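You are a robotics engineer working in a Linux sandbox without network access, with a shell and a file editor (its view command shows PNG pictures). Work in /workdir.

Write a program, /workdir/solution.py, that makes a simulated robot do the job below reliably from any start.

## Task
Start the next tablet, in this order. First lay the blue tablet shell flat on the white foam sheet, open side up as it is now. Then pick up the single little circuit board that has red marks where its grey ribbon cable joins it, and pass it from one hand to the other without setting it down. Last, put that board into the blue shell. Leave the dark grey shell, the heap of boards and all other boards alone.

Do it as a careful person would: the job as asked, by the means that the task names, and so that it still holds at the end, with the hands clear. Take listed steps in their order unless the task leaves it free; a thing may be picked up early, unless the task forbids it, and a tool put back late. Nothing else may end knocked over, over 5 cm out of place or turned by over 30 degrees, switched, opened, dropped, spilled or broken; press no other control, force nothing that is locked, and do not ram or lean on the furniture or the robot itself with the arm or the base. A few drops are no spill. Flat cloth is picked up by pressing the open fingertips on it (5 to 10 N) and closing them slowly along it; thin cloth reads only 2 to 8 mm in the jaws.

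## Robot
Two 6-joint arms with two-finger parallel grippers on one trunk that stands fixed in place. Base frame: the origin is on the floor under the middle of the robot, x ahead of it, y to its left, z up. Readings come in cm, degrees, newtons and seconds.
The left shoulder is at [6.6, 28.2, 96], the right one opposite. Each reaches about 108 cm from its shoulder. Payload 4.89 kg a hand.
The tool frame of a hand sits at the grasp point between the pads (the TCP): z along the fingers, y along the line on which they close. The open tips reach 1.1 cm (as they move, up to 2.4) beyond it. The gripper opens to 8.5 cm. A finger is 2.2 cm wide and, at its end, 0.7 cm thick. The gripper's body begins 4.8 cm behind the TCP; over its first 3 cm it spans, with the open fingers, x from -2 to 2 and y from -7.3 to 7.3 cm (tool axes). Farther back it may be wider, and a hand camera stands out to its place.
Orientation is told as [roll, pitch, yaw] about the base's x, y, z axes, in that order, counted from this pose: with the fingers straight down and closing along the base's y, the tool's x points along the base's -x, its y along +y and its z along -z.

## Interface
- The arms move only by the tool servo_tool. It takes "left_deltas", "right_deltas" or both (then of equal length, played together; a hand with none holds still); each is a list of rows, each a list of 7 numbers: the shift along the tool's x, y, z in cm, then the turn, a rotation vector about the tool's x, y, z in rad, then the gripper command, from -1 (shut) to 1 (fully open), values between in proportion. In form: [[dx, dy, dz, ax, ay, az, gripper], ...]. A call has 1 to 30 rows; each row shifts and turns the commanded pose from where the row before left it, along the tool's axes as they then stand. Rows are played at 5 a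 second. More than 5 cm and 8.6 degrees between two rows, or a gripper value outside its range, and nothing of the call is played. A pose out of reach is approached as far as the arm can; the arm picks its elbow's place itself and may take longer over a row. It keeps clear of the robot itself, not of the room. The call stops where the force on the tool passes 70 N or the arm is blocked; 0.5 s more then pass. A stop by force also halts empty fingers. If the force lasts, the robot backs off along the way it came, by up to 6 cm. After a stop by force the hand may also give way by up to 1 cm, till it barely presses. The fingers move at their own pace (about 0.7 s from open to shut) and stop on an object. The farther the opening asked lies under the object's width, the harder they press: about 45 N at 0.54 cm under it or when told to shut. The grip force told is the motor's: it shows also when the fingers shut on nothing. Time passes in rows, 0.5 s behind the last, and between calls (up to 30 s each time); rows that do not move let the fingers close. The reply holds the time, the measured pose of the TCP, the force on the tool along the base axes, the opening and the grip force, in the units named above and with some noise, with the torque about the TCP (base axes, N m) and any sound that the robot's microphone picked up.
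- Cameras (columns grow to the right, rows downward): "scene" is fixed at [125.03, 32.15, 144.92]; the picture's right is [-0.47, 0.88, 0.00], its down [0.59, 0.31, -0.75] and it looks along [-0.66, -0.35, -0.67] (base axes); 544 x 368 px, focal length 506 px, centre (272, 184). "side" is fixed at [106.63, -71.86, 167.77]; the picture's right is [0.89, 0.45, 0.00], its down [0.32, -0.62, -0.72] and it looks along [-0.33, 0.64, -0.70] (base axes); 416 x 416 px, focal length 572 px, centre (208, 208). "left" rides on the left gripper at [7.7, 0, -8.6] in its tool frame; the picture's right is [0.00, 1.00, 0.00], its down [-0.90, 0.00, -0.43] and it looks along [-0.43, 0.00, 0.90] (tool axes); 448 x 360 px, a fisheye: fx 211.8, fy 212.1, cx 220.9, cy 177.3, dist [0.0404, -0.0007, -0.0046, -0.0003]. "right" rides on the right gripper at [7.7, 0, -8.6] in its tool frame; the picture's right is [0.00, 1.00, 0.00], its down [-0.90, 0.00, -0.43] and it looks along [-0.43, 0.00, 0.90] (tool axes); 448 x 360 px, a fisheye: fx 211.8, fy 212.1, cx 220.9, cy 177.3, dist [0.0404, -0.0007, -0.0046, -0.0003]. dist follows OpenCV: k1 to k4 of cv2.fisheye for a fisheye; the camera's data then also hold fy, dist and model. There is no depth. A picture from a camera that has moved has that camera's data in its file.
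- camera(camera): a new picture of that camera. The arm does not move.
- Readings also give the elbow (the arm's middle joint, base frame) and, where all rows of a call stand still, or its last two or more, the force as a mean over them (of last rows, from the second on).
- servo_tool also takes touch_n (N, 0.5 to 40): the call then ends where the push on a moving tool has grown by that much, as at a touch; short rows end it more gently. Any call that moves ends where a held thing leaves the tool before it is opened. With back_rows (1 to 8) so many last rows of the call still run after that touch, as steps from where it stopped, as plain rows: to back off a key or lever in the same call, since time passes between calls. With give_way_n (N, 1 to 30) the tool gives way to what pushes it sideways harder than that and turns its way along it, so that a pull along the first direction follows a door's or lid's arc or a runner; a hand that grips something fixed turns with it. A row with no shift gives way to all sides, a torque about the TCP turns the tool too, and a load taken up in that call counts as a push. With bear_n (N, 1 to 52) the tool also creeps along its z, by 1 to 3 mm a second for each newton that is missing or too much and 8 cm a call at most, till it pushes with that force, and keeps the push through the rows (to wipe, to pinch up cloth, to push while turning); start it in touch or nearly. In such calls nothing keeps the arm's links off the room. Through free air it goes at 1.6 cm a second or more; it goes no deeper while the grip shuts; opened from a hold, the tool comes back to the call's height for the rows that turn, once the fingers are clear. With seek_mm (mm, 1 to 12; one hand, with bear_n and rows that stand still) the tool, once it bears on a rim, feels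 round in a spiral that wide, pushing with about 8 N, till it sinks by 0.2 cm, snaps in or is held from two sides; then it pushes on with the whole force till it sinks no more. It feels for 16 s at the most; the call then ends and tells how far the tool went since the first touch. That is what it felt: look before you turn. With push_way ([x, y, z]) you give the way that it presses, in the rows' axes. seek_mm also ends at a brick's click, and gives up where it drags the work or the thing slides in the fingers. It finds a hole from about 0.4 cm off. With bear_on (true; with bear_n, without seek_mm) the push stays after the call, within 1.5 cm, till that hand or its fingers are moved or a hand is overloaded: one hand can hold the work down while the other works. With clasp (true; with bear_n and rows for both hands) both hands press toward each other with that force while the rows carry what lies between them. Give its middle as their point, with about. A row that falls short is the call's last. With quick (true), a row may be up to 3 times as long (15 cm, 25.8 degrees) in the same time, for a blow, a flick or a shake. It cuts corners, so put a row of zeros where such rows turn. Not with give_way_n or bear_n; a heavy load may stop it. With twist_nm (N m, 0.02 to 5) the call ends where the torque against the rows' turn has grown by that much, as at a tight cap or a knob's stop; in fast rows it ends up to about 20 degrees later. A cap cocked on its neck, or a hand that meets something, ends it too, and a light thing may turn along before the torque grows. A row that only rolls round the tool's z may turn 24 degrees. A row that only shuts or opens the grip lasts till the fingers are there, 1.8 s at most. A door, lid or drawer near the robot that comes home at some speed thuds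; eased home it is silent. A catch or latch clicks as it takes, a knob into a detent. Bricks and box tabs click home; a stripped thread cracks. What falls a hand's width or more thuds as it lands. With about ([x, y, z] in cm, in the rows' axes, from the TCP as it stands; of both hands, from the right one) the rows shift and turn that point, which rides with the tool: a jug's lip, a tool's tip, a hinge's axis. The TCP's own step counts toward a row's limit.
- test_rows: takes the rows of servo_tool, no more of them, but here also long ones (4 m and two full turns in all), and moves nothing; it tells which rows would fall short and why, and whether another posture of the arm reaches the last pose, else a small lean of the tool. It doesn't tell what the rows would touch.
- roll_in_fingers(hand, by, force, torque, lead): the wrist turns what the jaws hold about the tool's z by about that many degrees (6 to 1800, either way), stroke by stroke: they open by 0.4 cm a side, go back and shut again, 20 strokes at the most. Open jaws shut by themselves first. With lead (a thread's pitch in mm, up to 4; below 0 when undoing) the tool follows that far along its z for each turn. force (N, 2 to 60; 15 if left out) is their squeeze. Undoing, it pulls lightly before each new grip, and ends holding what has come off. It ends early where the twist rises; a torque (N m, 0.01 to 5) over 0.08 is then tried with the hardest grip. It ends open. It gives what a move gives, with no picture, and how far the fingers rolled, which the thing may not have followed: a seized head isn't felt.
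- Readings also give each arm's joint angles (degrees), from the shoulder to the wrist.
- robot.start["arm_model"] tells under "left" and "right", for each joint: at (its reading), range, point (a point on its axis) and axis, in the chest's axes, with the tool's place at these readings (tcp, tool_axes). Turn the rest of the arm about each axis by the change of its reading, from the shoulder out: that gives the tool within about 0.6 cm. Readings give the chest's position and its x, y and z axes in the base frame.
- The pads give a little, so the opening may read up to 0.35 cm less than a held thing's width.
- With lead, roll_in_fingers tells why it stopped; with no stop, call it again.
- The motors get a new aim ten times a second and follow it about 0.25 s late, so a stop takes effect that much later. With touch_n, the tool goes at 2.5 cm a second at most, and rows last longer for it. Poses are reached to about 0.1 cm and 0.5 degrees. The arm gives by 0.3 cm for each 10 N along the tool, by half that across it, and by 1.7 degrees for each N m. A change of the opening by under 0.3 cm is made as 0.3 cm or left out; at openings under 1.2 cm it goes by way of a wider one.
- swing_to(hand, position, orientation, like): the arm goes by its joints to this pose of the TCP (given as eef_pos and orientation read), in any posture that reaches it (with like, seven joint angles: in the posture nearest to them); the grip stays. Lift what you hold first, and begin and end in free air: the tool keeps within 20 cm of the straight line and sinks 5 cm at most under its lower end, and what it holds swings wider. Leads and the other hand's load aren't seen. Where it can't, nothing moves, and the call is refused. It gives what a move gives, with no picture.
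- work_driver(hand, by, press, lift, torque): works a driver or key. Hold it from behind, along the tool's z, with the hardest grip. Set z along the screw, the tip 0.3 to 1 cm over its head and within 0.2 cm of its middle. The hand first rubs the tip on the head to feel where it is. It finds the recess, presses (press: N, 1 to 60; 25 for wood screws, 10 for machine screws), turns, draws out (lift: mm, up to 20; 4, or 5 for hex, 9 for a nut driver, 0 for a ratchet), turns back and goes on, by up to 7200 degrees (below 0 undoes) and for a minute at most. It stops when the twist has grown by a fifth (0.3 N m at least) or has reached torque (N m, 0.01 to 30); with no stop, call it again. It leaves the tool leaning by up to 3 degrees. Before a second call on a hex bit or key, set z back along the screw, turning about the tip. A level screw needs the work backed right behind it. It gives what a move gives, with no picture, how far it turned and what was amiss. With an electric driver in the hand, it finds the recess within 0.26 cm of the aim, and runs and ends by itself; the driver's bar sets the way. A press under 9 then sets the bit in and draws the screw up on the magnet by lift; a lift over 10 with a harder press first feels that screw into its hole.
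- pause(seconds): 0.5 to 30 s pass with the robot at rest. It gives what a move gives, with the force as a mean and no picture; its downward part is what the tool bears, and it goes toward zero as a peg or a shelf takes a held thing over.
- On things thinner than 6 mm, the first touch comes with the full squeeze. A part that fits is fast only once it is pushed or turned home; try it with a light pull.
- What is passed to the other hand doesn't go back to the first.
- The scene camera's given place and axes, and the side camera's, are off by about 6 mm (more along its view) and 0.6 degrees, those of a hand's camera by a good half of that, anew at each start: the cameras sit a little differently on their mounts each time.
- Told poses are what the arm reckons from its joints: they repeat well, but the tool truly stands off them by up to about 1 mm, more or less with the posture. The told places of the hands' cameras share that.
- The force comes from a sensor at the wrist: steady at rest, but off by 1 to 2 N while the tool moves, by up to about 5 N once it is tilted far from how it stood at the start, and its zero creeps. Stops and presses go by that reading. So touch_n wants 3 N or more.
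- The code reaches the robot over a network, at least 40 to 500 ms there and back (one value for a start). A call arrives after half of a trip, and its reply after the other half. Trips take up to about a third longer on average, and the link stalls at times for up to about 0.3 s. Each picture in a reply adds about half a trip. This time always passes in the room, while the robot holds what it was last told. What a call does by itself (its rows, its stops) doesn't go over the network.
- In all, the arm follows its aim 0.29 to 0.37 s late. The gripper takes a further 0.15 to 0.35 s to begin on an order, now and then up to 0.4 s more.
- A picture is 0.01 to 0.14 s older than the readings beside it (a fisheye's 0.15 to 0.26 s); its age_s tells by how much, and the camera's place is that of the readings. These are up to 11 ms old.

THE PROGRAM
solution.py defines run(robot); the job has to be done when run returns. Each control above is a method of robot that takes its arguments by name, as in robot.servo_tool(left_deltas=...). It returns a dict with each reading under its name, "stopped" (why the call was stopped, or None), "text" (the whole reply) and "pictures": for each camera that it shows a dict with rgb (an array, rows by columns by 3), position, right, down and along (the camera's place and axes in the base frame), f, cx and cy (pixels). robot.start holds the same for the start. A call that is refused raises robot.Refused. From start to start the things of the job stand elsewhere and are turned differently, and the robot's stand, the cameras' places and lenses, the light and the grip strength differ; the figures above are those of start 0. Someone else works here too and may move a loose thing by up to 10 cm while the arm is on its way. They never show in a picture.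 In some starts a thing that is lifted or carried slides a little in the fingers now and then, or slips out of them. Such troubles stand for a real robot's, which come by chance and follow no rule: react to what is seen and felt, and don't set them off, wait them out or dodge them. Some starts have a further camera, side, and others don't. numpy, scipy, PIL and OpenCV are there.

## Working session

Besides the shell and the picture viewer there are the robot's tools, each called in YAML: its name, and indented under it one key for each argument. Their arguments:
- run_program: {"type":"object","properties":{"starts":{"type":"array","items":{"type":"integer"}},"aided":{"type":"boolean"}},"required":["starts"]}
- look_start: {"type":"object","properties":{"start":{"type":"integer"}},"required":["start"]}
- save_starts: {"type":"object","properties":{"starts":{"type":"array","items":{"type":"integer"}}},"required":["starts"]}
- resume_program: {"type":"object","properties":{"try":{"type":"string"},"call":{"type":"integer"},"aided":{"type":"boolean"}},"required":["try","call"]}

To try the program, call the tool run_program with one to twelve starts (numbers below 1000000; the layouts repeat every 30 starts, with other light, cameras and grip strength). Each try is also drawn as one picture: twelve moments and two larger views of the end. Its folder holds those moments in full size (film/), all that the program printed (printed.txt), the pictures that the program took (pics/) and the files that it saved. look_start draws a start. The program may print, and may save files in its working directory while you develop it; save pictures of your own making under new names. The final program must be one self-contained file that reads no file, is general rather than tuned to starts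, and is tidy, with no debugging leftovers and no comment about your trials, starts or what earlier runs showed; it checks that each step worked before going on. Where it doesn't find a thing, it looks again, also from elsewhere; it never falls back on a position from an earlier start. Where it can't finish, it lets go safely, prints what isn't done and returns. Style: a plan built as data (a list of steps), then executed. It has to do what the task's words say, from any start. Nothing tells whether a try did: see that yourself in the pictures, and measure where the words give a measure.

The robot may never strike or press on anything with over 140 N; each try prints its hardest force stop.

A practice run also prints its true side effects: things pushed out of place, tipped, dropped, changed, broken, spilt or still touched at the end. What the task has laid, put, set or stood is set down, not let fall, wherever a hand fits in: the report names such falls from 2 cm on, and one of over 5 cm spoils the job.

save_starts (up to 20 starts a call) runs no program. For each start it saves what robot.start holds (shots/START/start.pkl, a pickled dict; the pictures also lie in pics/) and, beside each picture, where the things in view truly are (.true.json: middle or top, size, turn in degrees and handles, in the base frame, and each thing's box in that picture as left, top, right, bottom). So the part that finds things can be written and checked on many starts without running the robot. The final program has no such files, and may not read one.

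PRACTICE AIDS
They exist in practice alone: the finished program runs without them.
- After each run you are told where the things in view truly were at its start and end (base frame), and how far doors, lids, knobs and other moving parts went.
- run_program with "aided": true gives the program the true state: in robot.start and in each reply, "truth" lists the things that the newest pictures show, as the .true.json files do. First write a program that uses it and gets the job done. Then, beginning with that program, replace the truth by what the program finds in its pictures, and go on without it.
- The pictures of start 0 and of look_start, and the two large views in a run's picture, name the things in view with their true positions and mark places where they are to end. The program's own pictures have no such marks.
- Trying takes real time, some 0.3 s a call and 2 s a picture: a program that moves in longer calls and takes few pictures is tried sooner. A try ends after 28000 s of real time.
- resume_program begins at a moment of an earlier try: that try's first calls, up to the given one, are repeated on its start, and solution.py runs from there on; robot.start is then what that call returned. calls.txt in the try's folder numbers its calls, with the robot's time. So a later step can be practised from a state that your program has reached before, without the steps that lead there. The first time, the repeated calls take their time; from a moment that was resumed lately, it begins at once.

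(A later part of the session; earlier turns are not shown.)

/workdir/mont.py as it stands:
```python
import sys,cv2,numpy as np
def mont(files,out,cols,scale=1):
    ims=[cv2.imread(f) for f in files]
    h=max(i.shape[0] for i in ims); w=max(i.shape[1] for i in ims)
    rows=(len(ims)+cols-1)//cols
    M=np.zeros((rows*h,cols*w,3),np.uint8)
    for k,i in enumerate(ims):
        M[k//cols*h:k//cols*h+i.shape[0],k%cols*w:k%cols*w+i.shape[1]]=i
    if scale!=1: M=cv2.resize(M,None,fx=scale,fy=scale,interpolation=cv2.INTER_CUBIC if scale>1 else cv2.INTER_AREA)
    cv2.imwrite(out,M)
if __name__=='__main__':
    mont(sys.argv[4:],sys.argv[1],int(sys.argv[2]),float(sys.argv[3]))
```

View /workdir/v/b.png

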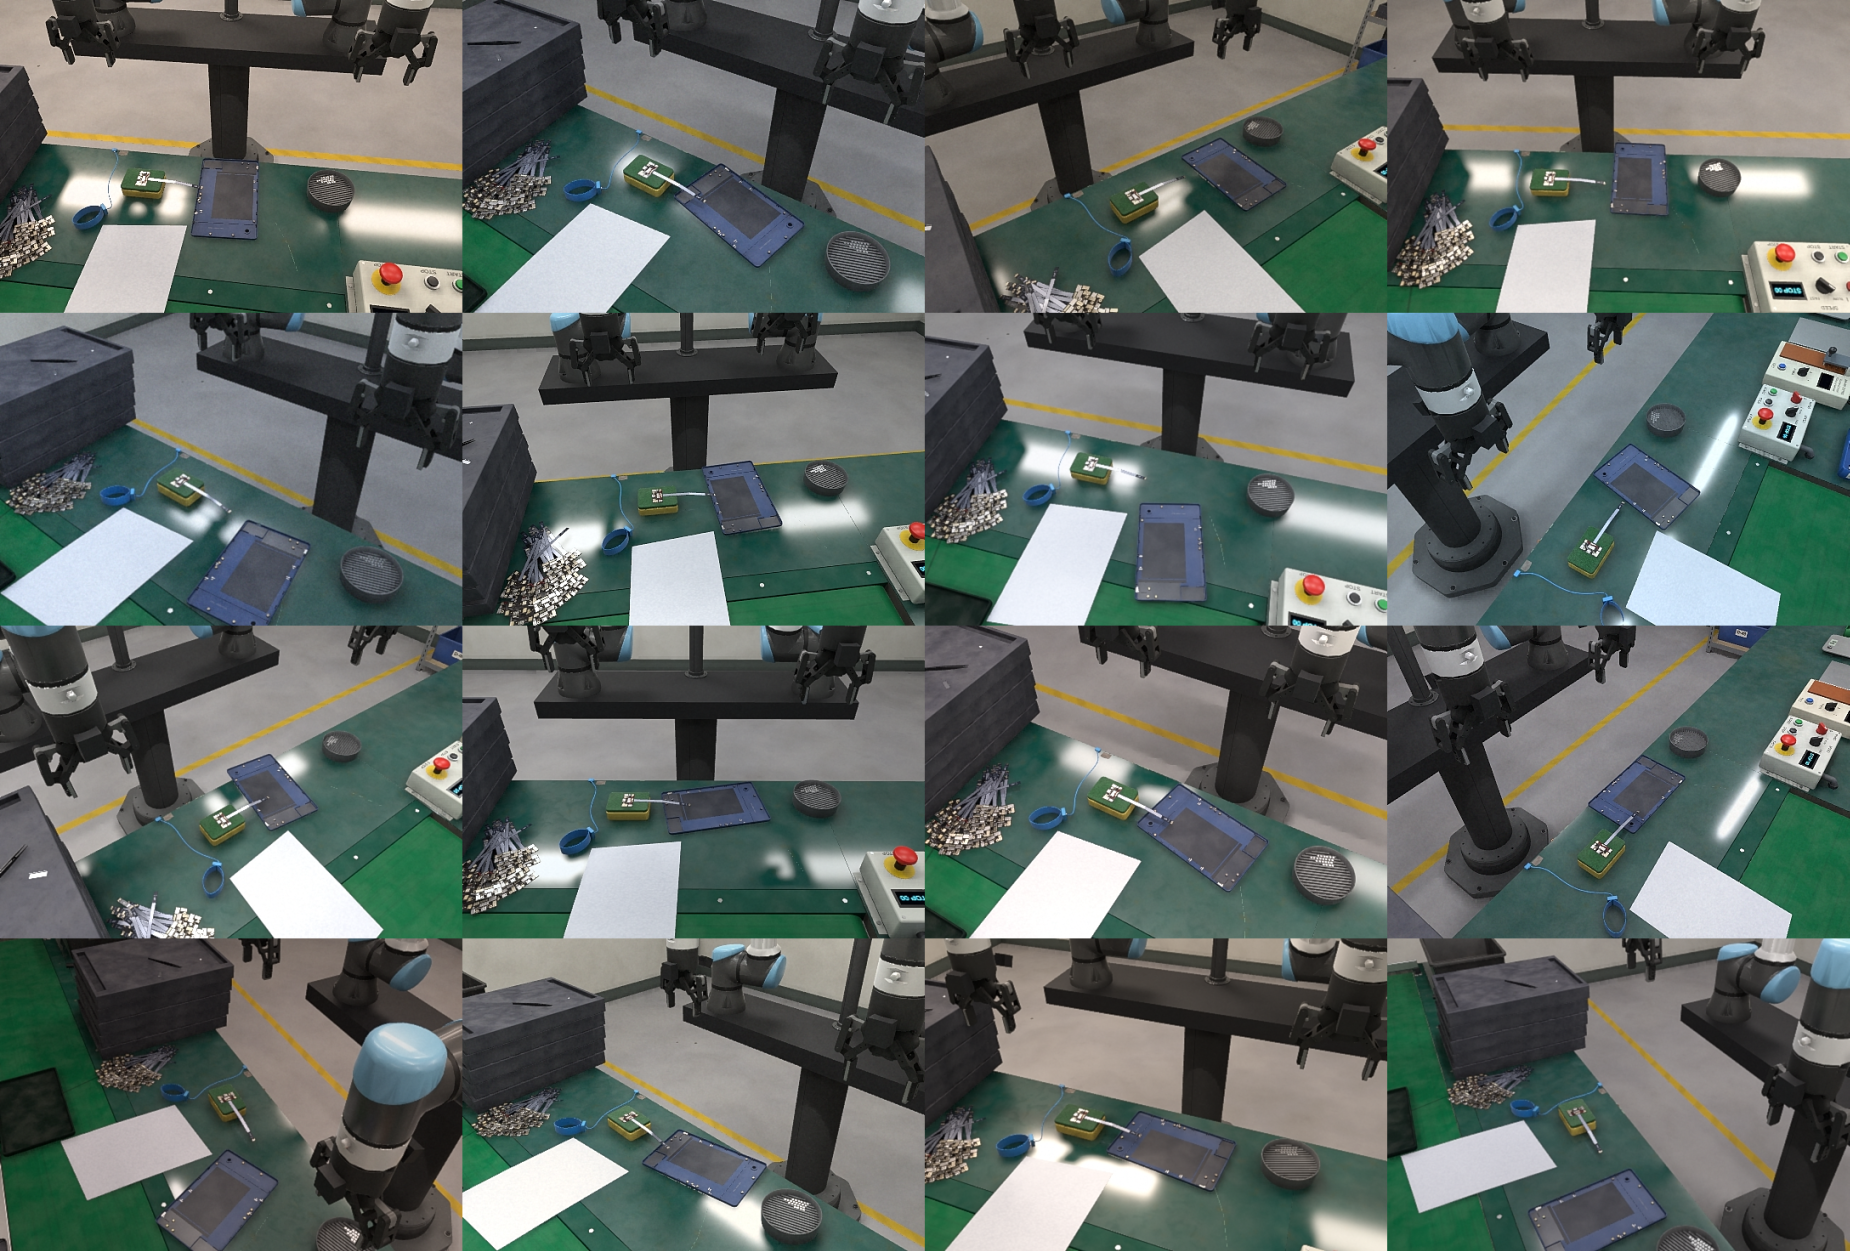

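```bash
cd /workdir; mkdir -p dev
cat > dev/lib0.py <<'E'
import numpy as np, cv2, pickle, json
from scipy.spatial.transform import Rotation as Rot
R0=np.diag([-1.,1.,-1.])
def rot(ax,deg): return Rot.from_euler(ax,deg,degrees=True).as_matrix()
def ori(rpy): return Rot.from_euler('xyz',rpy,degrees=True).as_matrix()@R0
def rpy_of(R): return Rot.from_matrix(R@R0.T).as_euler('xyz',degrees=True)
class Bot:
    def __init__(s,robot):
        s.r=robot; s.last=robot.start; s.grip={h:min(1,robot.start[h+'_opening']/4.25-1) for h in('left','right')}; s.log=[]
        for h in s.grip:
            if robot.start[h+'_gripper_force']>5: s.grip[h]=-1
    def pose(s,h): return np.array(s.last[h+'_eef_pos']),ori(s.last[h+'_orientation'])
    def rows(s,h,p,R,g,step=3.0,dstep=7,n=None):
        p0,Ra=s.pose(h)
        rv=Rot.from_matrix(Ra.T@R).as_rotvec()
        if n is None: n=max(1,int(np.ceil(max(np.linalg.norm(p-p0)/step,np.degrees(np.linalg.norm(rv))/dstep))))
        out=[];Rc=Ra
        for i in range(n):
            out.append([*map(float,Rc.T@(p-p0)/n),*map(float,rv/n),float(g)])
            Rc=Rc@Rot.from_rotvec(rv/n).as_matrix()
        return out
    def move(s,h,p=None,R=None,open_=None,step=3.0,dstep=7,hold=0,**kw):
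        p0,Ra=s.pose(h)
        p=p0 if p is None else np.array(p,float); R=Ra if R is None else R
        if open_ is not None: s.grip[h]=float(np.clip(open_/4.25-1,-1,1))
        rows=s.rows(h,p,R,s.grip[h],step,dstep)+[[0]*6+[s.grip[h]]]*hold
        for i in range(0,len(rows),30):
            s.last=s.r.servo_tool(**{h+'_deltas':rows[i:i+30]},**kw)
            if s.last['stopped']: break
        l=s.last
        print('mv',h,'t',l['time'],'aim',p.round(2),'at',l[h+'_eef_pos'],l[h+'_orientation'],'F',l[h+'_wrist_force'],'T',l[h+'_torque'],'o',l[h+'_opening'],l[h+'_gripper_force'],'stop',l['stopped'],list(l.get('pictures',{})))
        return l
    def pic(s,c):
        s.last=s.r.camera(camera=c); return s.last['pictures'][c]
    def truth(s,name):
        return [t for t in s.last.get('truth',[]) if t['name']==name]
E
cat > dev/e1.py <<'E'
def run(robot):
    b=Bot(robot)
    print([a for a in dir(robot) if not a.startswith('_')])
    r=b.move('left',[72,15,95],ori([0,0,0]))
    print(r['text']); print(list(r))
    b.pic('left'); print(b.last['text'])
    b.move('right',[72,-11,92],ori([0,0,0]))
    b.pic('right')
    b.move('right',[72,-11,82.5],ori([0,0,0]))
    b.pic('right')
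    b.move('right',[77,-11,83],ori([0,15,0]))
    b.pic('right')
    b.move('right',[72,-13,81.5],ori([45,0,0])@np.eye(3) if 0 else rot('z',90)@ori([0,-25,0]))
    b.pic('right')
    b.move('right',[62,-20,105],ori([0,0,0]),open_=0)
    b.pic('right')
    b.move('left',[72,12,80],ori([0,0,0]))
    b.pic('left')
    print(robot.test_rows(left_deltas=[[-30,0,0,0,0,0,1]]))
    print(robot.test_rows(left_deltas=[[0,0,-5,0,0,0,1]]))
    print(robot.pause(seconds=0.5))
E
cat dev/lib0.py dev/e1.py > solution.py
```

```text
(no output)
```

run_program:
  starts: [0]
  aided: true

```text
start 0: the program crashed; ended at 2 s after 2 calls; force stops 0; side effects: none; picture: runs/003_start0/film.png
truly, at the start (base frame, cm): tablet shell middle [68.5, 9.0, 76.4], turned -163.0 degrees; foam sheet middle [97.1, -8.3, 76.0], its own corners [[81.8, 1.4, 76.1], [83.9, -17.3, 76.1], [112.4, -18.0, 75.8], [110.3, 0.8, 75.8]], 100% lying open; returned board middle [72.0, -11.0, 79.4], turned 90.0 degrees; screw shaker middle [69.0, 33.5, 77.5], turned -70.0 degrees; earth cord middle [70.8, -19.7, 76.2]; sponge middle [72.0, -11.0, 77.6]; ribbon cable middle [72.0, -6.4, 79.2], turned to 2.0 degrees (shut 0.0, open 120.0); emergency stop middle [93.1, 41.5, 84.6], slid to 0.0 (shut 0.0, open 0.6); ribbon cable middle [72.0, 0.1, 78.5], turned to 8.3 degrees (shut 0.0, open 120.0); strap snap middle [80.2, -18.2, 77.0], turned 134.0 degrees; belt stop button middle [92.5, 49.7, 82.2], slid to -0.0 (shut 0.0, open 0.4); steel bracket middle [74.9, -47.4, 96.6], turned -115.0 degrees; wrist strap middle [82.8, -20.9, 77.1], its own corners [[80.4, -18.7, 76.1], [80.7, -18.4, 76.1], [80.7, -18.4, 78.2], [80.5, -18.7, 78.2]], 17% lying open; tweezer leg middle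 [71.5, -52.4, 96.9], turned to -0.0 degrees (shut 0.0, open 3.0); belt start button middle [92.5, 54.7, 82.2], slid to -0.0 (shut 0.0, open 0.4); ribbon cable middle [80.4, -33.8, 77.5], turned to -8.6 degrees (shut 0.0, open 120.0)
truly, at the end (base frame, cm): tablet shell middle [68.5, 9.0, 76.4], turned -163.0 degrees; foam sheet middle [97.1, -8.3, 76.0], its own corners [[81.8, 1.4, 76.1], [83.9, -17.3, 76.1], [112.4, -18.0, 75.8], [110.3, 0.8, 75.8]], 100% lying open; returned board middle [72.0, -11.0, 79.4], turned 90.0 degrees; ribbon cable middle [72.0, 0.1, 78.5], turned to 8.3 degrees (shut 0.0, open 120.0); screw shaker middle [69.0, 33.5, 77.5], turned -70.0 degrees; ribbon cable middle [72.0, -6.4, 79.2], turned to 2.0 degrees (shut 0.0, open 120.0); sponge middle [72.0, -11.0, 77.6]; earth cord middle [70.8, -19.7, 76.2]; emergency stop middle [93.1, 41.5, 84.6], slid to 0.0 (shut 0.0, open 0.6); strap snap middle [80.2, -18.2, 77.0], turned 134.0 degrees; steel bracket middle [74.9, -47.4, 96.6], turned -115.0 degrees; wrist strap middle [82.8, -20.9, 77.1], its own corners [[80.4, -18.7, 76.1], [80.7, -18.4, 76.1], [80.7, -18.4, 78.2], [80.5, -18.7, 78.2]], 17% lying open; tweezer leg middle [71.5, -52.4, 96.9], turned to -0.0 degrees (shut 0.0, open 3.0); ribbon cable middle [80.4, -33.8, 77.5], turned to -8.6 degrees (shut 0.0, open 120.0); ribbon cable middle [77.4, -37.6, 76.7], turned to -0.7 degrees (shut 0.0, open 120.0); tweezers middle [71.8, -52.4, 96.9], turned -56.0 degrees
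truly, parts that move: ribbon cable turns from 0 (shut) to 120 (open) degrees: 2 at the start, 2 to 2 on the way, 2 at the end; emergency stop slides from 0 (shut) to 6 (open) mm: 0 at the start, 0 to 0 on the way, 0 at the end; ribbon cable turns from 0 (shut) to 120 (open) degrees: 8.3 at the start, 8.3 to 8.3 on the way, 8.3 at the end; belt stop button slides from 0 (shut) to 4 (open) mm: -0 at the start, -0 to -0 on the way, -0 at the end; tweezer leg turns from 0 (shut) to 3 (open) degrees: -0 at the start, -0 to -0 on the way, -0 at the end; belt start button slides from 0 (shut) to 4 (open) mm: -0 at the start, -0 to -0 on the way, -0 at the end; ribbon cable turns from 0 (shut) to 120 (open) degrees: -8.6 at the start, -8.6 to -8.6 on the way, -8.6 at the end; ribbon cable turns from 0 (shut) to 120 (open) degrees: -0.7 at the start, -0.7 to -0.7 on the way, -0.7 at the end
['Refused', 'start']
mv left t 2.1 aim [72. 15. 95.] at [72.01, 14.94, 95.03] [0.1, 0.1, 0.0] F [0.0, 0.4, -0.1] T [-0.06, 0.01, 0.01] o 8.52 0.0 stop None []
time: 2.1
left_eef_pos: [72.01, 14.94, 95.03]
left_orientation: [0.1, 0.1, 0.0]
left_wrist_force: [0.0, 0.4, -0.1]
left_torque: [-0.06, 0.01, 0.01]
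left_opening: 8.52
left_gripper_force: 0.0
left_joint angles: [11.5, 32.7, 0.0, 76.0, 108.6, 90.1, 11.5]
left_elbow: [28.41, 36.7, 131.8]
right_eef_pos: [53.28, -17.37, 102.78]
right_orientation: [0.0, 0.0, 0.0]
right_wrist_force: [0.0, -0.4, -0.5]
right_torque: [0.05, 0.0, 0.01]
right_opening: 8.52
right_gripper_force: 0.1
right_joint angles: [13.0, 5.5, 0.0, 101.3, 106.8, 90.0, 13.0]
right_elbow: [9.81, -40.39, 138.31]
left joints allow a turn about the tool's z of: [180.0, -160.0]
chest position: [-0.01, 0.0, 96.0]
chest axes: [[1.0, -0.0001, 0.0], [0.0001, 1.0, 0.0], [0.0, 0.0, 1.0]]
['stopped', 'text', 'time', 'left_eef_pos', 'left_orientation', 'left_wrist_force', 'left_torque', 'left_opening', 'left_gripper_force', 'left_joint angles', 'left_elbow', 'right_eef_pos', 'right_orientation', 'right_wrist_force', 'right_torque', 'right_opening', 'right_gripper_force', 'right_joint angles', 'right_elbow', "left joints allow a turn about the tool's z of", 'chest position', 'chest axes', 'truth', 'pictures']
taken
Traceback (most recent call last):
  File "solution.py", line 43, in run
    b.move('right',[72,-11,92],ori([0,0,0]))
    ~~~~~~^^^^^^^^^^^^^^^^^^^^^^^^^^^^^^^^^^
  File "solution.py", line 23, in move
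    p0,Ra=s.pose(h)
          ~~~~~~^^^
  File "solution.py", line 12, in pose
    def pose(s,h): return np.array(s.last[h+'_eef_pos']),ori(s.last[h+'_orientation'])
                                   ~~~~~~^^^^^^^^^^^^^^
KeyError: 'right_eef_pos'
```

```bash
cd /workdir; python - <<'E'
s=open('dev/lib0.py').read()
s=s.replace("s.last=s.r.camera(camera=c); return s.last['pictures'][c]","r=s.r.camera(camera=c); s.last={**s.last,**r}; return r['pictures'][c]")
open('dev/lib0.py','w').write(s)
s=open('dev/e1.py').read()
s=s.replace("print(r['text']); print(list(r))","").replace("print(b.last['text'])","print(list(robot.camera(camera='scene')))")
s=s.replace("    print(robot.pause(seconds=0.5))\n","")
s=s.replace("print(robot.test_rows(left_deltas=[[-30,0,0,0,0,0,1]]))","r=robot.test_rows(left_deltas=[[-30,0,0,0,0,0,1]]); print({k:v for k,v in r.items() if k!='truth'})")
s=s.replace("print(robot.test_rows(left_deltas=[[0,0,-5,0,0,0,1]]))","r=robot.test_rows(left_deltas=[[0,0,-5,0,0,0,1]]); print({k:v for k,v in r.items() if k!='truth'})")
open('dev/e1.py','w').write(s)
E
cat dev/lib0.py dev/e1.py > solution.py
```

```text
(no output)
```

run_program:
  starts: [0]
  aided: true

```text
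start 0: the program ran to its end; ended at 18 s after 17 calls; force stops 0; side effects: none; picture: runs/004_start0/film.png
truly, at the start (base frame, cm): tablet shell middle [68.5, 9.0, 76.4], turned -163.0 degrees; foam sheet middle [97.1, -8.3, 76.0], its own corners [[81.8, 1.4, 76.1], [83.9, -17.3, 76.1], [112.4, -18.0, 75.8], [110.3, 0.8, 75.8]], 100% lying open; returned board middle [72.0, -11.0, 79.4], turned 90.0 degrees; screw shaker middle [69.0, 33.5, 77.5], turned -70.0 degrees; earth cord middle [70.8, -19.7, 76.2]; sponge middle [72.0, -11.0, 77.6]; ribbon cable middle [72.0, -6.4, 79.2], turned to 2.0 degrees (shut 0.0, open 120.0); emergency stop middle [93.1, 41.5, 84.6], slid to 0.0 (shut 0.0, open 0.6); ribbon cable middle [72.0, 0.1, 78.5], turned to 8.3 degrees (shut 0.0, open 120.0); strap snap middle [80.2, -18.2, 77.0], turned 134.0 degrees; belt stop button middle [92.5, 49.7, 82.2], slid to -0.0 (shut 0.0, open 0.4); steel bracket middle [74.9, -47.4, 96.6], turned -115.0 degrees; wrist strap middle [82.8, -20.9, 77.1], its own corners [[80.4, -18.7, 76.1], [80.7, -18.4, 76.1], [80.7, -18.4, 78.2], [80.5, -18.7, 78.2]], 17% lying open; tweezer leg middle [71.5, -52.4, 96.9], turned to -0.0 degrees (shut 0.0, open 3.0); belt start button middle [92.5, 54.7, 82.2], slid to -0.0 (shut 0.0, open 0.4); ribbon cable middle [80.4, -33.8, 77.5], turned to -8.6 degrees (shut 0.0, open 120.0)
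truly, at the end (base frame, cm): tablet shell middle [68.5, 9.0, 76.4], turned -163.0 degrees; foam sheet middle [97.1, -8.3, 76.0], its own corners [[81.8, 1.4, 76.1], [83.9, -17.3, 76.1], [112.4, -18.0, 75.8], [110.3, 0.8, 75.8]], 100% lying open; returned board middle [72.0, -11.0, 79.4], turned 90.0 degrees; ribbon cable middle [72.0, 0.1, 78.5], turned to 8.3 degrees (shut 0.0, open 120.0); ribbon cable middle [72.0, -6.4, 79.2], turned to 2.0 degrees (shut 0.0, open 120.0); tiny screw middle [66.8, 31.7, 77.6], turned 168.0 degrees; tiny screw middle [66.2, 31.6, 77.6], turned -112.0 degrees; tiny screw middle [66.6, 32.2, 77.6], turned -82.0 degrees; tiny screw middle [66.0, 32.2, 77.6], turned 40.0 degrees; tiny screw middle [65.3, 32.2, 77.6], turned -25.0 degrees; tiny screw middle [66.4, 32.8, 77.6], turned -148.0 degrees; tiny screw middle [65.8, 32.7, 77.6], turned -56.0 degrees; tiny screw middle [66.9, 33.1, 77.6], turned -106.0 degrees; screw shaker middle [69.0, 33.5, 77.5], turned -70.0 degrees; tiny screw middle [65.1, 32.8, 77.6], turned 48.0 degrees; tiny screw middle [66.2, 33.3, 77.6], turned -21.0 degrees
truly, parts that move: ribbon cable turns from 0 (shut) to 120 (open) degrees: 2 at the start, 2 to 2 on the way, 2 at the end; emergency stop slides from 0 (shut) to 6 (open) mm: 0 at the start, 0 to 0 on the way, 0 at the end; ribbon cable turns from 0 (shut) to 120 (open) degrees: 8.3 at the start, 8.3 to 8.3 on the way, 8.3 at the end; belt stop button slides from 0 (shut) to 4 (open) mm: -0 at the start, -0 to -0 on the way, -0 at the end; tweezer leg turns from 0 (shut) to 3 (open) degrees: -0 at the start, -0 to -0 on the way, -0 at the end; belt start button slides from 0 (shut) to 4 (open) mm: -0 at the start, -0 to -0 on the way, -0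 at the end; ribbon cable turns from 0 (shut) to 120 (open) degrees: -8.6 at the start, -8.6 to -8.6 on the way, -8.6 at the end; ribbon cable turns from 0 (shut) to 120 (open) degrees: -0.7 at the start, -0.7 to -0.7 on the way, -0.7 at the end
['Refused', 'start']
mv left t 2.1 aim [72. 15. 95.] at [71.99, 14.97, 94.96] [0.1, 0.0, 0.0] F [0.1, 0.0, -0.2] T [0.0, 0.04, 0.0] o 8.52 0.0 stop None []
['stopped', 'text', 'taken', 'truth', 'pictures']
mv right t 4.7 aim [ 72. -11.  92.] at [71.99, -10.95, 91.98] [0.0, 0.1, 0.0] F [-0.2, -1.0, 0.9] T [0.15, -0.01, 0.01] o 8.52 0.0 stop None []
mv right t 6.4 aim [ 72.  -11.   82.5] at [72.05, -10.92, 82.5] [0.0, 0.0, 0.0] F [0.1, -0.7, 0.4] T [0.13, 0.04, 0.0] o 8.52 0.0 stop None []
mv right t 8.1 aim [ 77. -11.  83.] at [77.02, -11.1, 83.01] [0.0, 15.0, 0.0] F [-1.9, -0.2, -0.1] T [0.03, -0.23, 0.01] o 8.52 0.0 stop None []
mv right t 11.8 aim [ 72.  -13.   81.5] at [72.06, -12.96, 81.5] [-0.2, -25.1, 90.2] F [-1.1, 0.1, 0.6] T [-0.03, -0.13, -0.04] o 8.52 0.0 stop None []
mv right t 15.4 aim [ 62. -20. 105.] at [61.94, -19.94, 105.06] [-0.1, -0.2, -0.1] F [-0.7, 0.1, 0.0] T [-0.01, -0.08, -0.02] o 0.0 35.8 stop None []
mv left t 17.5 aim [72. 12. 80.] at [71.99, 12.02, 80.03] [0.0, 0.0, 0.0] F [0.0, 0.1, -0.5] T [-0.02, 0.02, 0.0] o 8.52 0.1 stop None []
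{'stopped': None, 'text': 'left hand would fall short: row 1 (row 1: joint 3 at its end (1 is at the shoulder); short by 8.7 cm and 0.0 degrees; no clear posture reaches the last pose from here)', 'left hand would fall short': 'row 1 (row 1: joint 3 at its end (1 is at the shoulder); short by 8.7 cm and 0.0 degrees; no clear posture reaches the last pose from here)', 'pictures': {}}
{'stopped': None, 'text': 'every row is in reach', 'every row is in reach': '', 'pictures': {}}
```

```bash
cd /workdir; ls -R runs/004_start0 | tr '\n' ' '; cat runs/004_start0/calls.txt | cut -c1-150 | head -5; P=runs/004_start0/pics; python mont.py v/a.png 3 1.3 $(ls $P/*.png | grep -v 000_ | grep -v scene | tail -6)
```

```text
runs/004_start0: calls.txt film film.png pics printed.txt solution.py  runs/004_start0/film: 00_0s.png 01_0s.png 02_2s.png 03_2s.png 04_2s.png 05_8s.png 06_8s.png 07_15s.png 08_15s.png 09_15s.png 10_18s.png 11_18s.png  runs/004_start0/pics: 000_left.json 000_left.png 000_right.json 000_right.png 000_scene.json 000_scene.png 000_side.json 000_side.png 002_left.json 002_left.png 003_scene.json 003_scene.png 005_right.json 005_right.png 007_right.json 007_right.png 010_right.json 010_right.png 012_right.json 012_right.png 015_right.json 015_right.png 017_left.json 017_left.png 1 2.1 s servo_tool
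2 2.2 s camera
3 2.4 s camera
4 4.7 s servo_tool
5 4.8 s camera
```

View /workdir/v/a.png

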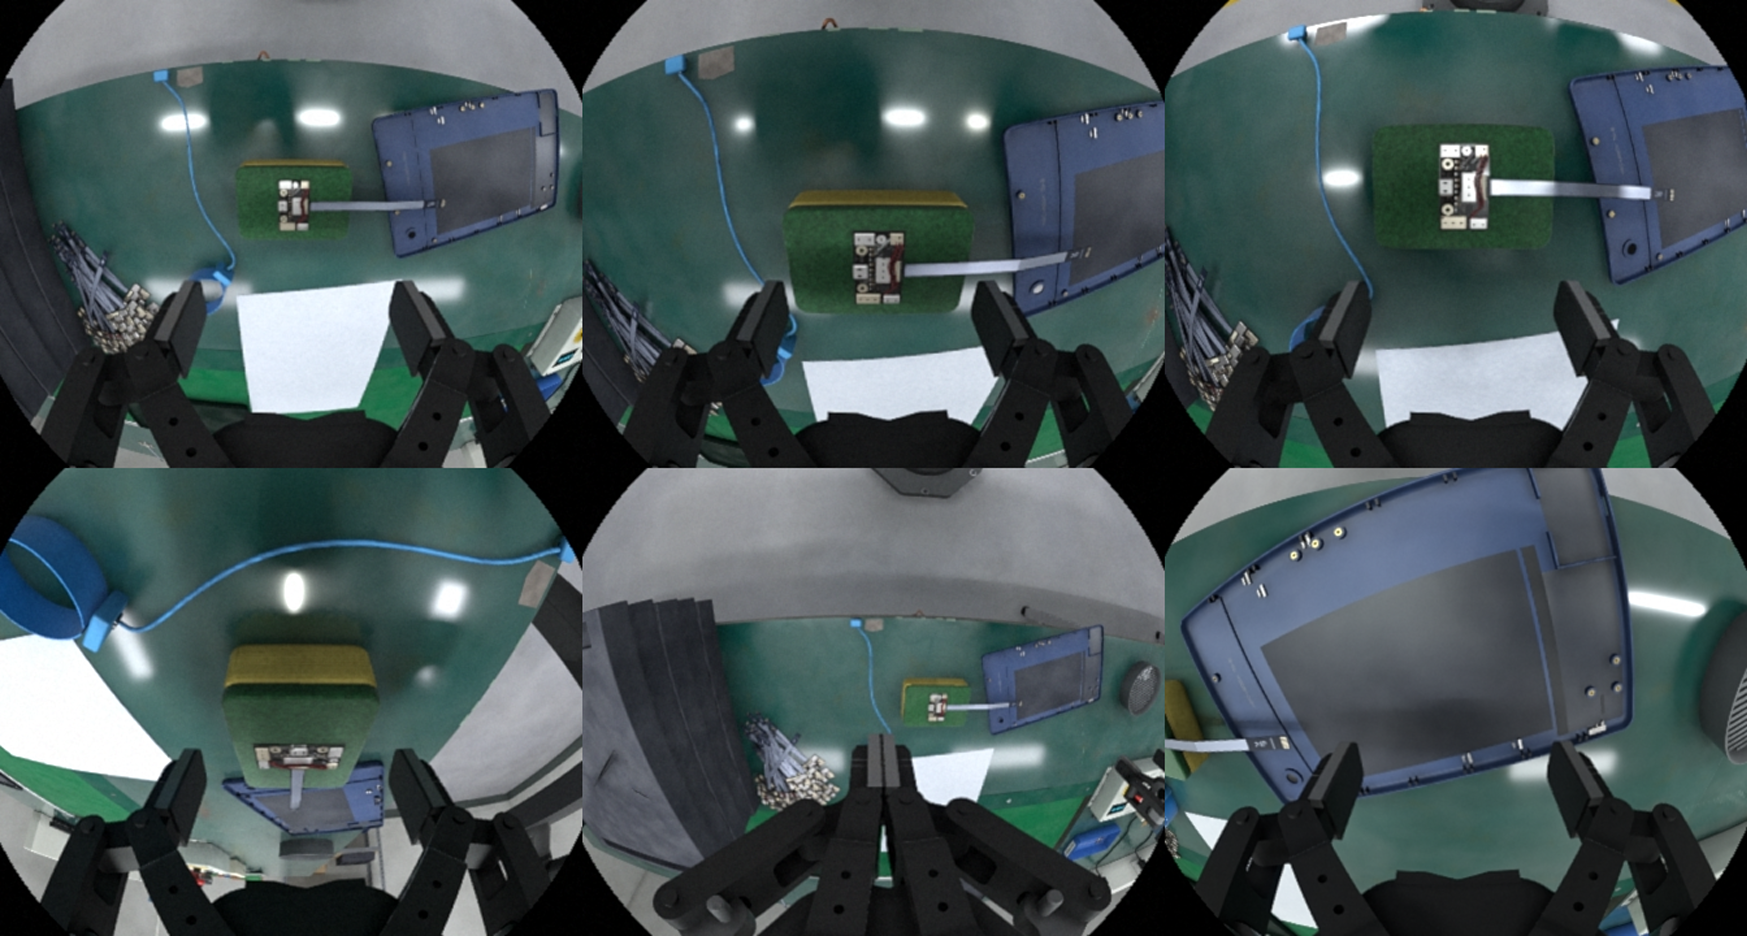

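```bash
cd /workdir; cat > dev/cam.py <<'E'
import numpy as np, cv2, json
def load(f):
    p=json.load(open(f.replace('.png','.json')))
    p={k:(np.array(v) if isinstance(v,list) else v) for k,v in p.items()}
    p['rgb']=cv2.imread(f)[:,:,::-1].copy(); return p
def project(p,X):
    d=np.asarray(X,float)-p['position']
    x,y,z=d@p['right'],d@p['down'],d@p['along']
    if p.get('model')=='fisheye':
        r=np.hypot(x,y)+1e-9; t=np.arctan2(r,z); k=p['dist']
        s=t*(1+k[0]*t**2+k[1]*t**4+k[2]*t**6+k[3]*t**8)/r
    else: s=1/z
    return np.stack([p['cx']+p['f']*x*s,p['cy']+p.get('fy',p['f'])*y*s],-1)
def top(p,c,half,z,res):
    # image: up = +x, left = +y
    xs=c[0]+half[0]-np.arange(int(2*half[0]/res))*res; ys=c[1]+half[1]-np.arange(int(2*half[1]/res))*res
    X=np.stack([*np.meshgrid(xs,ys,indexing='ij'),np.full((len(xs),len(ys)),z)],-1)
    uv=project(p,X).astype(np.float32)
    return cv2.remap(p['rgb'],uv[...,0],uv[...,1],cv2.INTER_CUBIC)
E
python - <<'E'
import sys; sys.path.insert(0,'dev')
from cam import *
P='runs/004_start0/pics/'
a=[top(load(P+f),(72,-11),(3.5,3.5),79.35,0.02) for f in('007_right.png','010_right.png','012_right.png')]
b=top(load(P+'017_left.png'),(68.5,9),(11.5,15.75),76.7,0.03)
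cv2.imwrite('v/a.png',np.vstack([np.hstack(a),b])[:,:,::-1])
E
```

```text
(no output)
```

View /workdir/v/a.png

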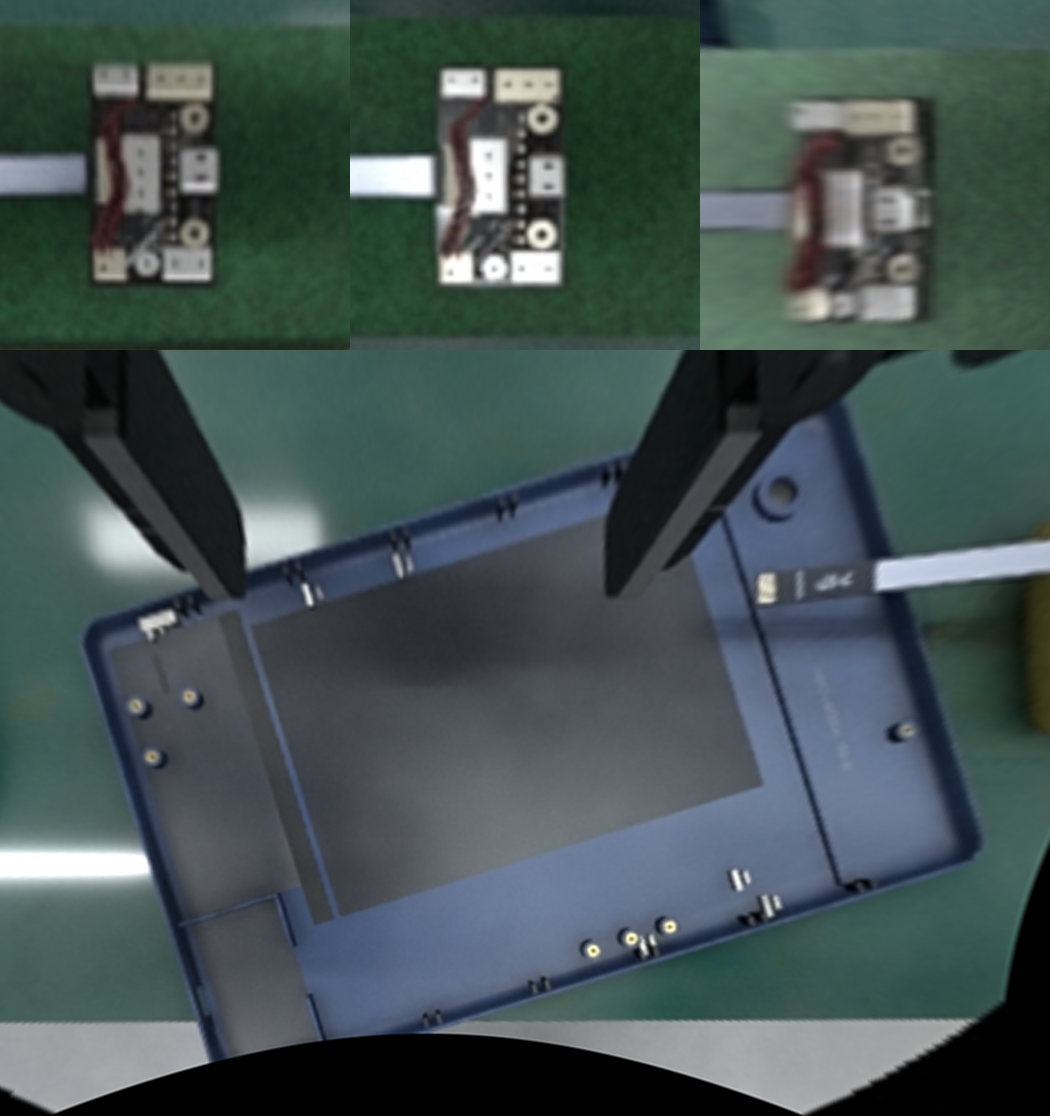

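```bash
cd /workdir
cat > dev/e2.py <<'E'
def shell(b):
    t=b.truth('tablet shell')[0]; print('   SHELL',t['centre'],t['yaw'],t['tilt'],t['foot_top_z']); return t
def frame(closing,lean_to,lean):
    # tool y horizontal along 'closing'; fingers point down, tipped toward lean_to
    y=np.array([*closing[:2],0.]); d=np.array([*lean_to[:2],0.])
    z=-np.cos(np.radians(lean))*np.array([0,0,1.])+np.sin(np.radians(lean))*d
    return np.column_stack([np.cross(y,z),y,z])
def trial(b,h,n,t_,half,off,lean):
    t=shell(b); c=np.array(t['centre']); a=np.radians(t['yaw'])
    u=np.array([np.cos(a),np.sin(a),0]); v=np.array([-u[1],u[0],0])
    cands=[u,-u,v,-v]
    n=max(cands,key=lambda w:w@np.array(n)); d=max(cands,key=lambda w:w@np.array(t_))
    y=np.cross([0,0,1],d)
    R=frame(y,d,lean)
    w=c+n*(half-0.1)+d*off; w[2]=76.1
    # lowest corner of the finger on w
    tip=2.39*R[:,2]+(1.1*R[:,0] if lean else 0)
    p=w-tip
    print('TRIAL',half,off,lean)
    b.move(h,p+[0,0,6],R,open_=2.0)
    b.move(h,p+[0,0,1],R)
    b.move(h,p+[0,0,-0.6],R,step=0.15,touch_n=4)
    p1,_=b.pose(h)
    b.move(h,p1+[0,0,0.1],R,hold=2)
    b.move(h,None,R,open_=0,hold=4)
    shell(b)
    b.move(h,p1+[0,0,1.5],R,step=0.5,hold=4)
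    shell(b)
    b.move(h,p1+[0,0,4],R,step=0.5,hold=8)
    shell(b); b.pic('scene')
    b.move(h,p1+[0,2,4],R,step=2,hold=1)
    b.move(h,p1+[0,0,4],R,step=2,hold=8)
    shell(b)
    b.move(h,p1+[0,0,0.1],R,step=0.5,hold=2)
    b.move(h,None,R,open_=2,hold=3)
    b.move(h,p1+[0,0,8],R)
    shell(b)
def run(robot):
    b=Bot(robot)
    b.move('right',[70,0,95],ori([0,0,0]))
    trial(b,'right',[0,-1,0],[1,0,0],7.3,0,0)
    trial(b,'right',[0,-1,0],[1,0,0],7.3,4,25)
    trial(b,'right',[0,1,0],[1,0,0],7.3,-9,0)
    trial(b,'right',[-1,0,0],[0,1,0],11.8,0,0)
E
cat dev/lib0.py dev/e2.py > solution.py
```

```text
(no output)
```

run_program:
  starts: [2]
  aided: true

```text
start 2: the program ran to its end; ended at 109 s after 53 calls; force stops 0; side effects: none; picture: runs/005_start2/film.png
truly, at the start (base frame, cm): tablet shell middle [77.3, 11.8, 76.4], turned 92.0 degrees; foam sheet middle [97.1, -13.3, 76.0], its own corners [[81.8, -3.6, 76.1], [83.9, -22.3, 76.1], [112.4, -23.0, 75.8], [110.3, -4.2, 75.8]], 100% lying open; returned board middle [72.0, -16.0, 79.4], turned 90.0 degrees; ribbon cable middle [72.0, -11.4, 79.2], turned to 2.0 degrees (shut 0.0, open 120.0); sponge middle [72.0, -16.0, 77.6]; ribbon cable middle [72.0, -4.9, 78.5], turned to 8.3 degrees (shut 0.0, open 120.0); earth cord middle [70.8, -24.7, 76.2]; screw shaker middle [69.0, 28.5, 77.5], turned -70.0 degrees; strap snap middle [80.2, -23.2, 77.0], turned 134.0 degrees; wrist strap middle [82.8, -25.9, 77.1], its own corners [[80.4, -23.7, 76.1], [80.7, -23.4, 76.1], [80.7, -23.4, 78.2], [80.5, -23.7, 78.2]], 17% lying open; steel bracket middle [74.9, -52.4, 96.6], turned -115.0 degrees; ribbon cable middle [80.4, -38.8, 77.5], turned to -8.6 degrees (shut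 0.0, open 120.0); ribbon cable middle [78.6, -40.8, 76.1], turned to -0.9 degrees (shut 0.0, open 120.0); ribbon cable middle [77.4, -42.6, 76.7], turned to -0.7 degrees (shut 0.0, open 120.0); charging board middle [85.1, -35.6, 76.3], turned -135.0 degrees; ribbon cable middle [81.9, -38.9, 76.2], turned to 0.5 degrees (shut 0.0, open 120.0)
truly, at the end (base frame, cm): tablet shell middle [77.6, 11.8, 76.4], turned 91.0 degrees; foam sheet middle [97.1, -13.3, 76.0], its own corners [[81.8, -3.6, 76.1], [83.9, -22.3, 76.1], [112.4, -23.0, 75.8], [110.3, -4.2, 75.8]], 100% lying open; returned board middle [72.0, -16.0, 79.4], turned 90.0 degrees; ribbon cable middle [72.0, -4.9, 78.5], turned to 8.3 degrees (shut 0.0, open 120.0); screw shaker middle [69.0, 28.5, 77.5], turned -70.0 degrees; ribbon cable middle [72.0, -11.4, 79.2], turned to 2.0 degrees (shut 0.0, open 120.0); sponge middle [72.0, -16.0, 77.6]; emergency stop middle [93.1, 36.5, 84.6], slid to 0.0 (shut 0.0, open 0.6); earth cord middle [70.8, -24.7, 76.2]; strap snap middle [80.2, -23.2, 77.0], turned 134.0 degrees; wrist strap middle [82.8, -25.9, 77.1], its own corners [[80.4, -23.7, 76.1], [80.7, -23.4, 76.1], [80.7, -23.4, 78.2], [80.5, -23.7, 78.2]], 17% lying open; belt stop button middle [92.5, 44.7, 82.2], slid to -0.0 (shut 0.0, open 0.4)
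truly, parts that move: ribbon cable turns from 0 (shut) to 120 (open) degrees: 2 at the start, 2 to 2 on the way, 2 at the end; ribbon cable turns from 0 (shut) to 120 (open) degrees: 8.3 at the start, 8.3 to 8.3 on the way, 8.3 at the end; ribbon cable turns from 0 (shut) to 120 (open) degrees: -8.6 at the start, -8.6 to -8.6 on the way, -8.6 at the end; ribbon cable turns from 0 (shut) to 120 (open) degrees: -0.9 at the start, -0.9 to -0.9 on the way, -0.9 at the end; ribbon cable turns from 0 (shut) to 120 (open) degrees: -0.7 at the start, -0.7 to -0.7 on the way, -0.7 at the end; ribbon cable turns from 0 (shut) to 120 (open) degrees: 0.5 at the start, 0.5 to 0.5 on the way, 0.5 at the end; emergency stop slides from 0 (shut) to 6 (open) mm: 0 at the start, 0 to 0 on the way, 0 at the end; belt stop button slides from 0 (shut) to 4 (open) mm: -0 at the start, -0 to -0 on the way, -0 at the end
.1] T [-0.02, -0.08, 0.0] o 2.01 0.0 stop None []
mv right t 80.8 aim [68.38 18.96 86.63] at [68.42, 18.89, 86.65] [0.4, 0.1, 0.9] F [-0.4, -0.2, -0.3] T [0.03, -0.05, -0.02] o 2.01 0.1 stop None []
   SHELL [77.5, 11.9, 76.4] 91.0 0 [76.0, 76.7]
   SHELL [77.5, 11.9, 76.4] 91.0 0 [76.0, 76.7]
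TRIAL 11.8 0 0
mv right t 84.3 aim [65.8  11.7  84.49] at [65.79, 11.72, 84.51] [0.1, 0.1, 91.1] F [-0.6, 0.2, 0.7] T [-0.04, -0.08, -0.01] o 2.01 0.0 stop None []
mv right t 85.6 aim [65.8  11.7  79.49] at [65.83, 11.75, 79.46] [-0.1, 0.0, 91.0] F [-0.1, 0.4, -0.2] T [-0.05, -0.03, -0.01] o 2.01 0.0 stop None []
mv right t 88.5 aim [65.8  11.7  77.89] at [65.83, 11.75, 78.47] [-0.2, 0.0, 91.0] F [-1.0, 0.0, 0.9] T [-0.03, -0.1, 0.0] o 2.01 0.0 stop stopped in row 11 (right hand): the force on the tool changed by as much as was asked; the commanded pose now lies on the row's line, as far along as the tool got []
mv right t 90.0 aim [65.83 11.75 78.57] at [65.8, 11.74, 78.55] [0.2, 0.2, 91.0] F [-0.5, 0.2, 0.2] T [-0.04, -0.08, -0.01] o 2.01 0.0 stop None []
mv right t 91.8 aim [65.8  11.74 78.55] at [65.8, 11.74, 78.56] [-0.2, 0.0, 91.1] F [-0.7, 0.0, 1.1] T [-0.06, -0.06, 0.03] o 0.2 27.9 stop None []
   SHELL [77.6, 11.9, 76.4] 91.0 0 [76.0, 76.8]
mv right t 94.2 aim [65.83 11.75 79.97] at [65.83, 11.7, 79.99] [-0.1, -0.1, 91.0] F [-0.3, -0.1, -0.8] T [0.01, -0.01, -0.02] o 0.2 27.5 stop None []
   SHELL [77.6, 11.8, 77.1] 91.0 4 [76.0, 78.2]
mv right t 97.7 aim [65.83 11.75 82.47] at [65.87, 11.74, 82.43] [0.1, 0.0, 91.0] F [-0.4, -0.7, -0.8] T [0.1, 0.02, -0.03] o 0.2 27.8 stop None []
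   SHELL [77.6, 11.9, 79.2] 91.0 5 [77.8, 80.6]
mv right t 99.5 aim [65.83 13.75 82.47] at [65.86, 13.77, 82.5] [0.1, 0.0, 91.0] F [-0.2, -0.4, -0.2] T [0.04, 0.04, -0.02] o 0.2 28.1 stop None []
mv right t 102.4 aim [65.83 11.75 82.47] at [65.81, 11.82, 82.51] [0.1, 0.0, 91.0] F [-0.5, 0.6, -0.5] T [-0.08, 0.0, -0.02] o 0.23 27.4 stop None []
   SHELL [77.5, 11.9, 79.2] 91.0 6 [77.6, 80.7]
mv right t 105.4 aim [65.83 11.75 78.57] at [65.79, 11.69, 78.57] [-0.1, 0.0, 91.0] F [-0.6, -0.1, 0.6] T [-0.03, -0.1, 0.02] o 0.2 27.4 stop None []
mv right t 107.0 aim [65.79 11.69 78.57] at [65.79, 11.69, 78.57] [0.0, 0.0, 91.0] F [-0.5, -0.1, 0.6] T [0.02, -0.07, 0.01] o 2.01 0.0 stop None []
mv right t 108.5 aim [65.83 11.75 86.47] at [65.87, 11.75, 86.47] [-0.1, -0.1, 91.0] F [-0.8, 0.0, -0.4] T [-0.01, -0.12, -0.01] o 2.01 0.0 stop None []
   SHELL [77.6, 11.8, 76.4] 91.0 0 [76.0, 76.7]
```

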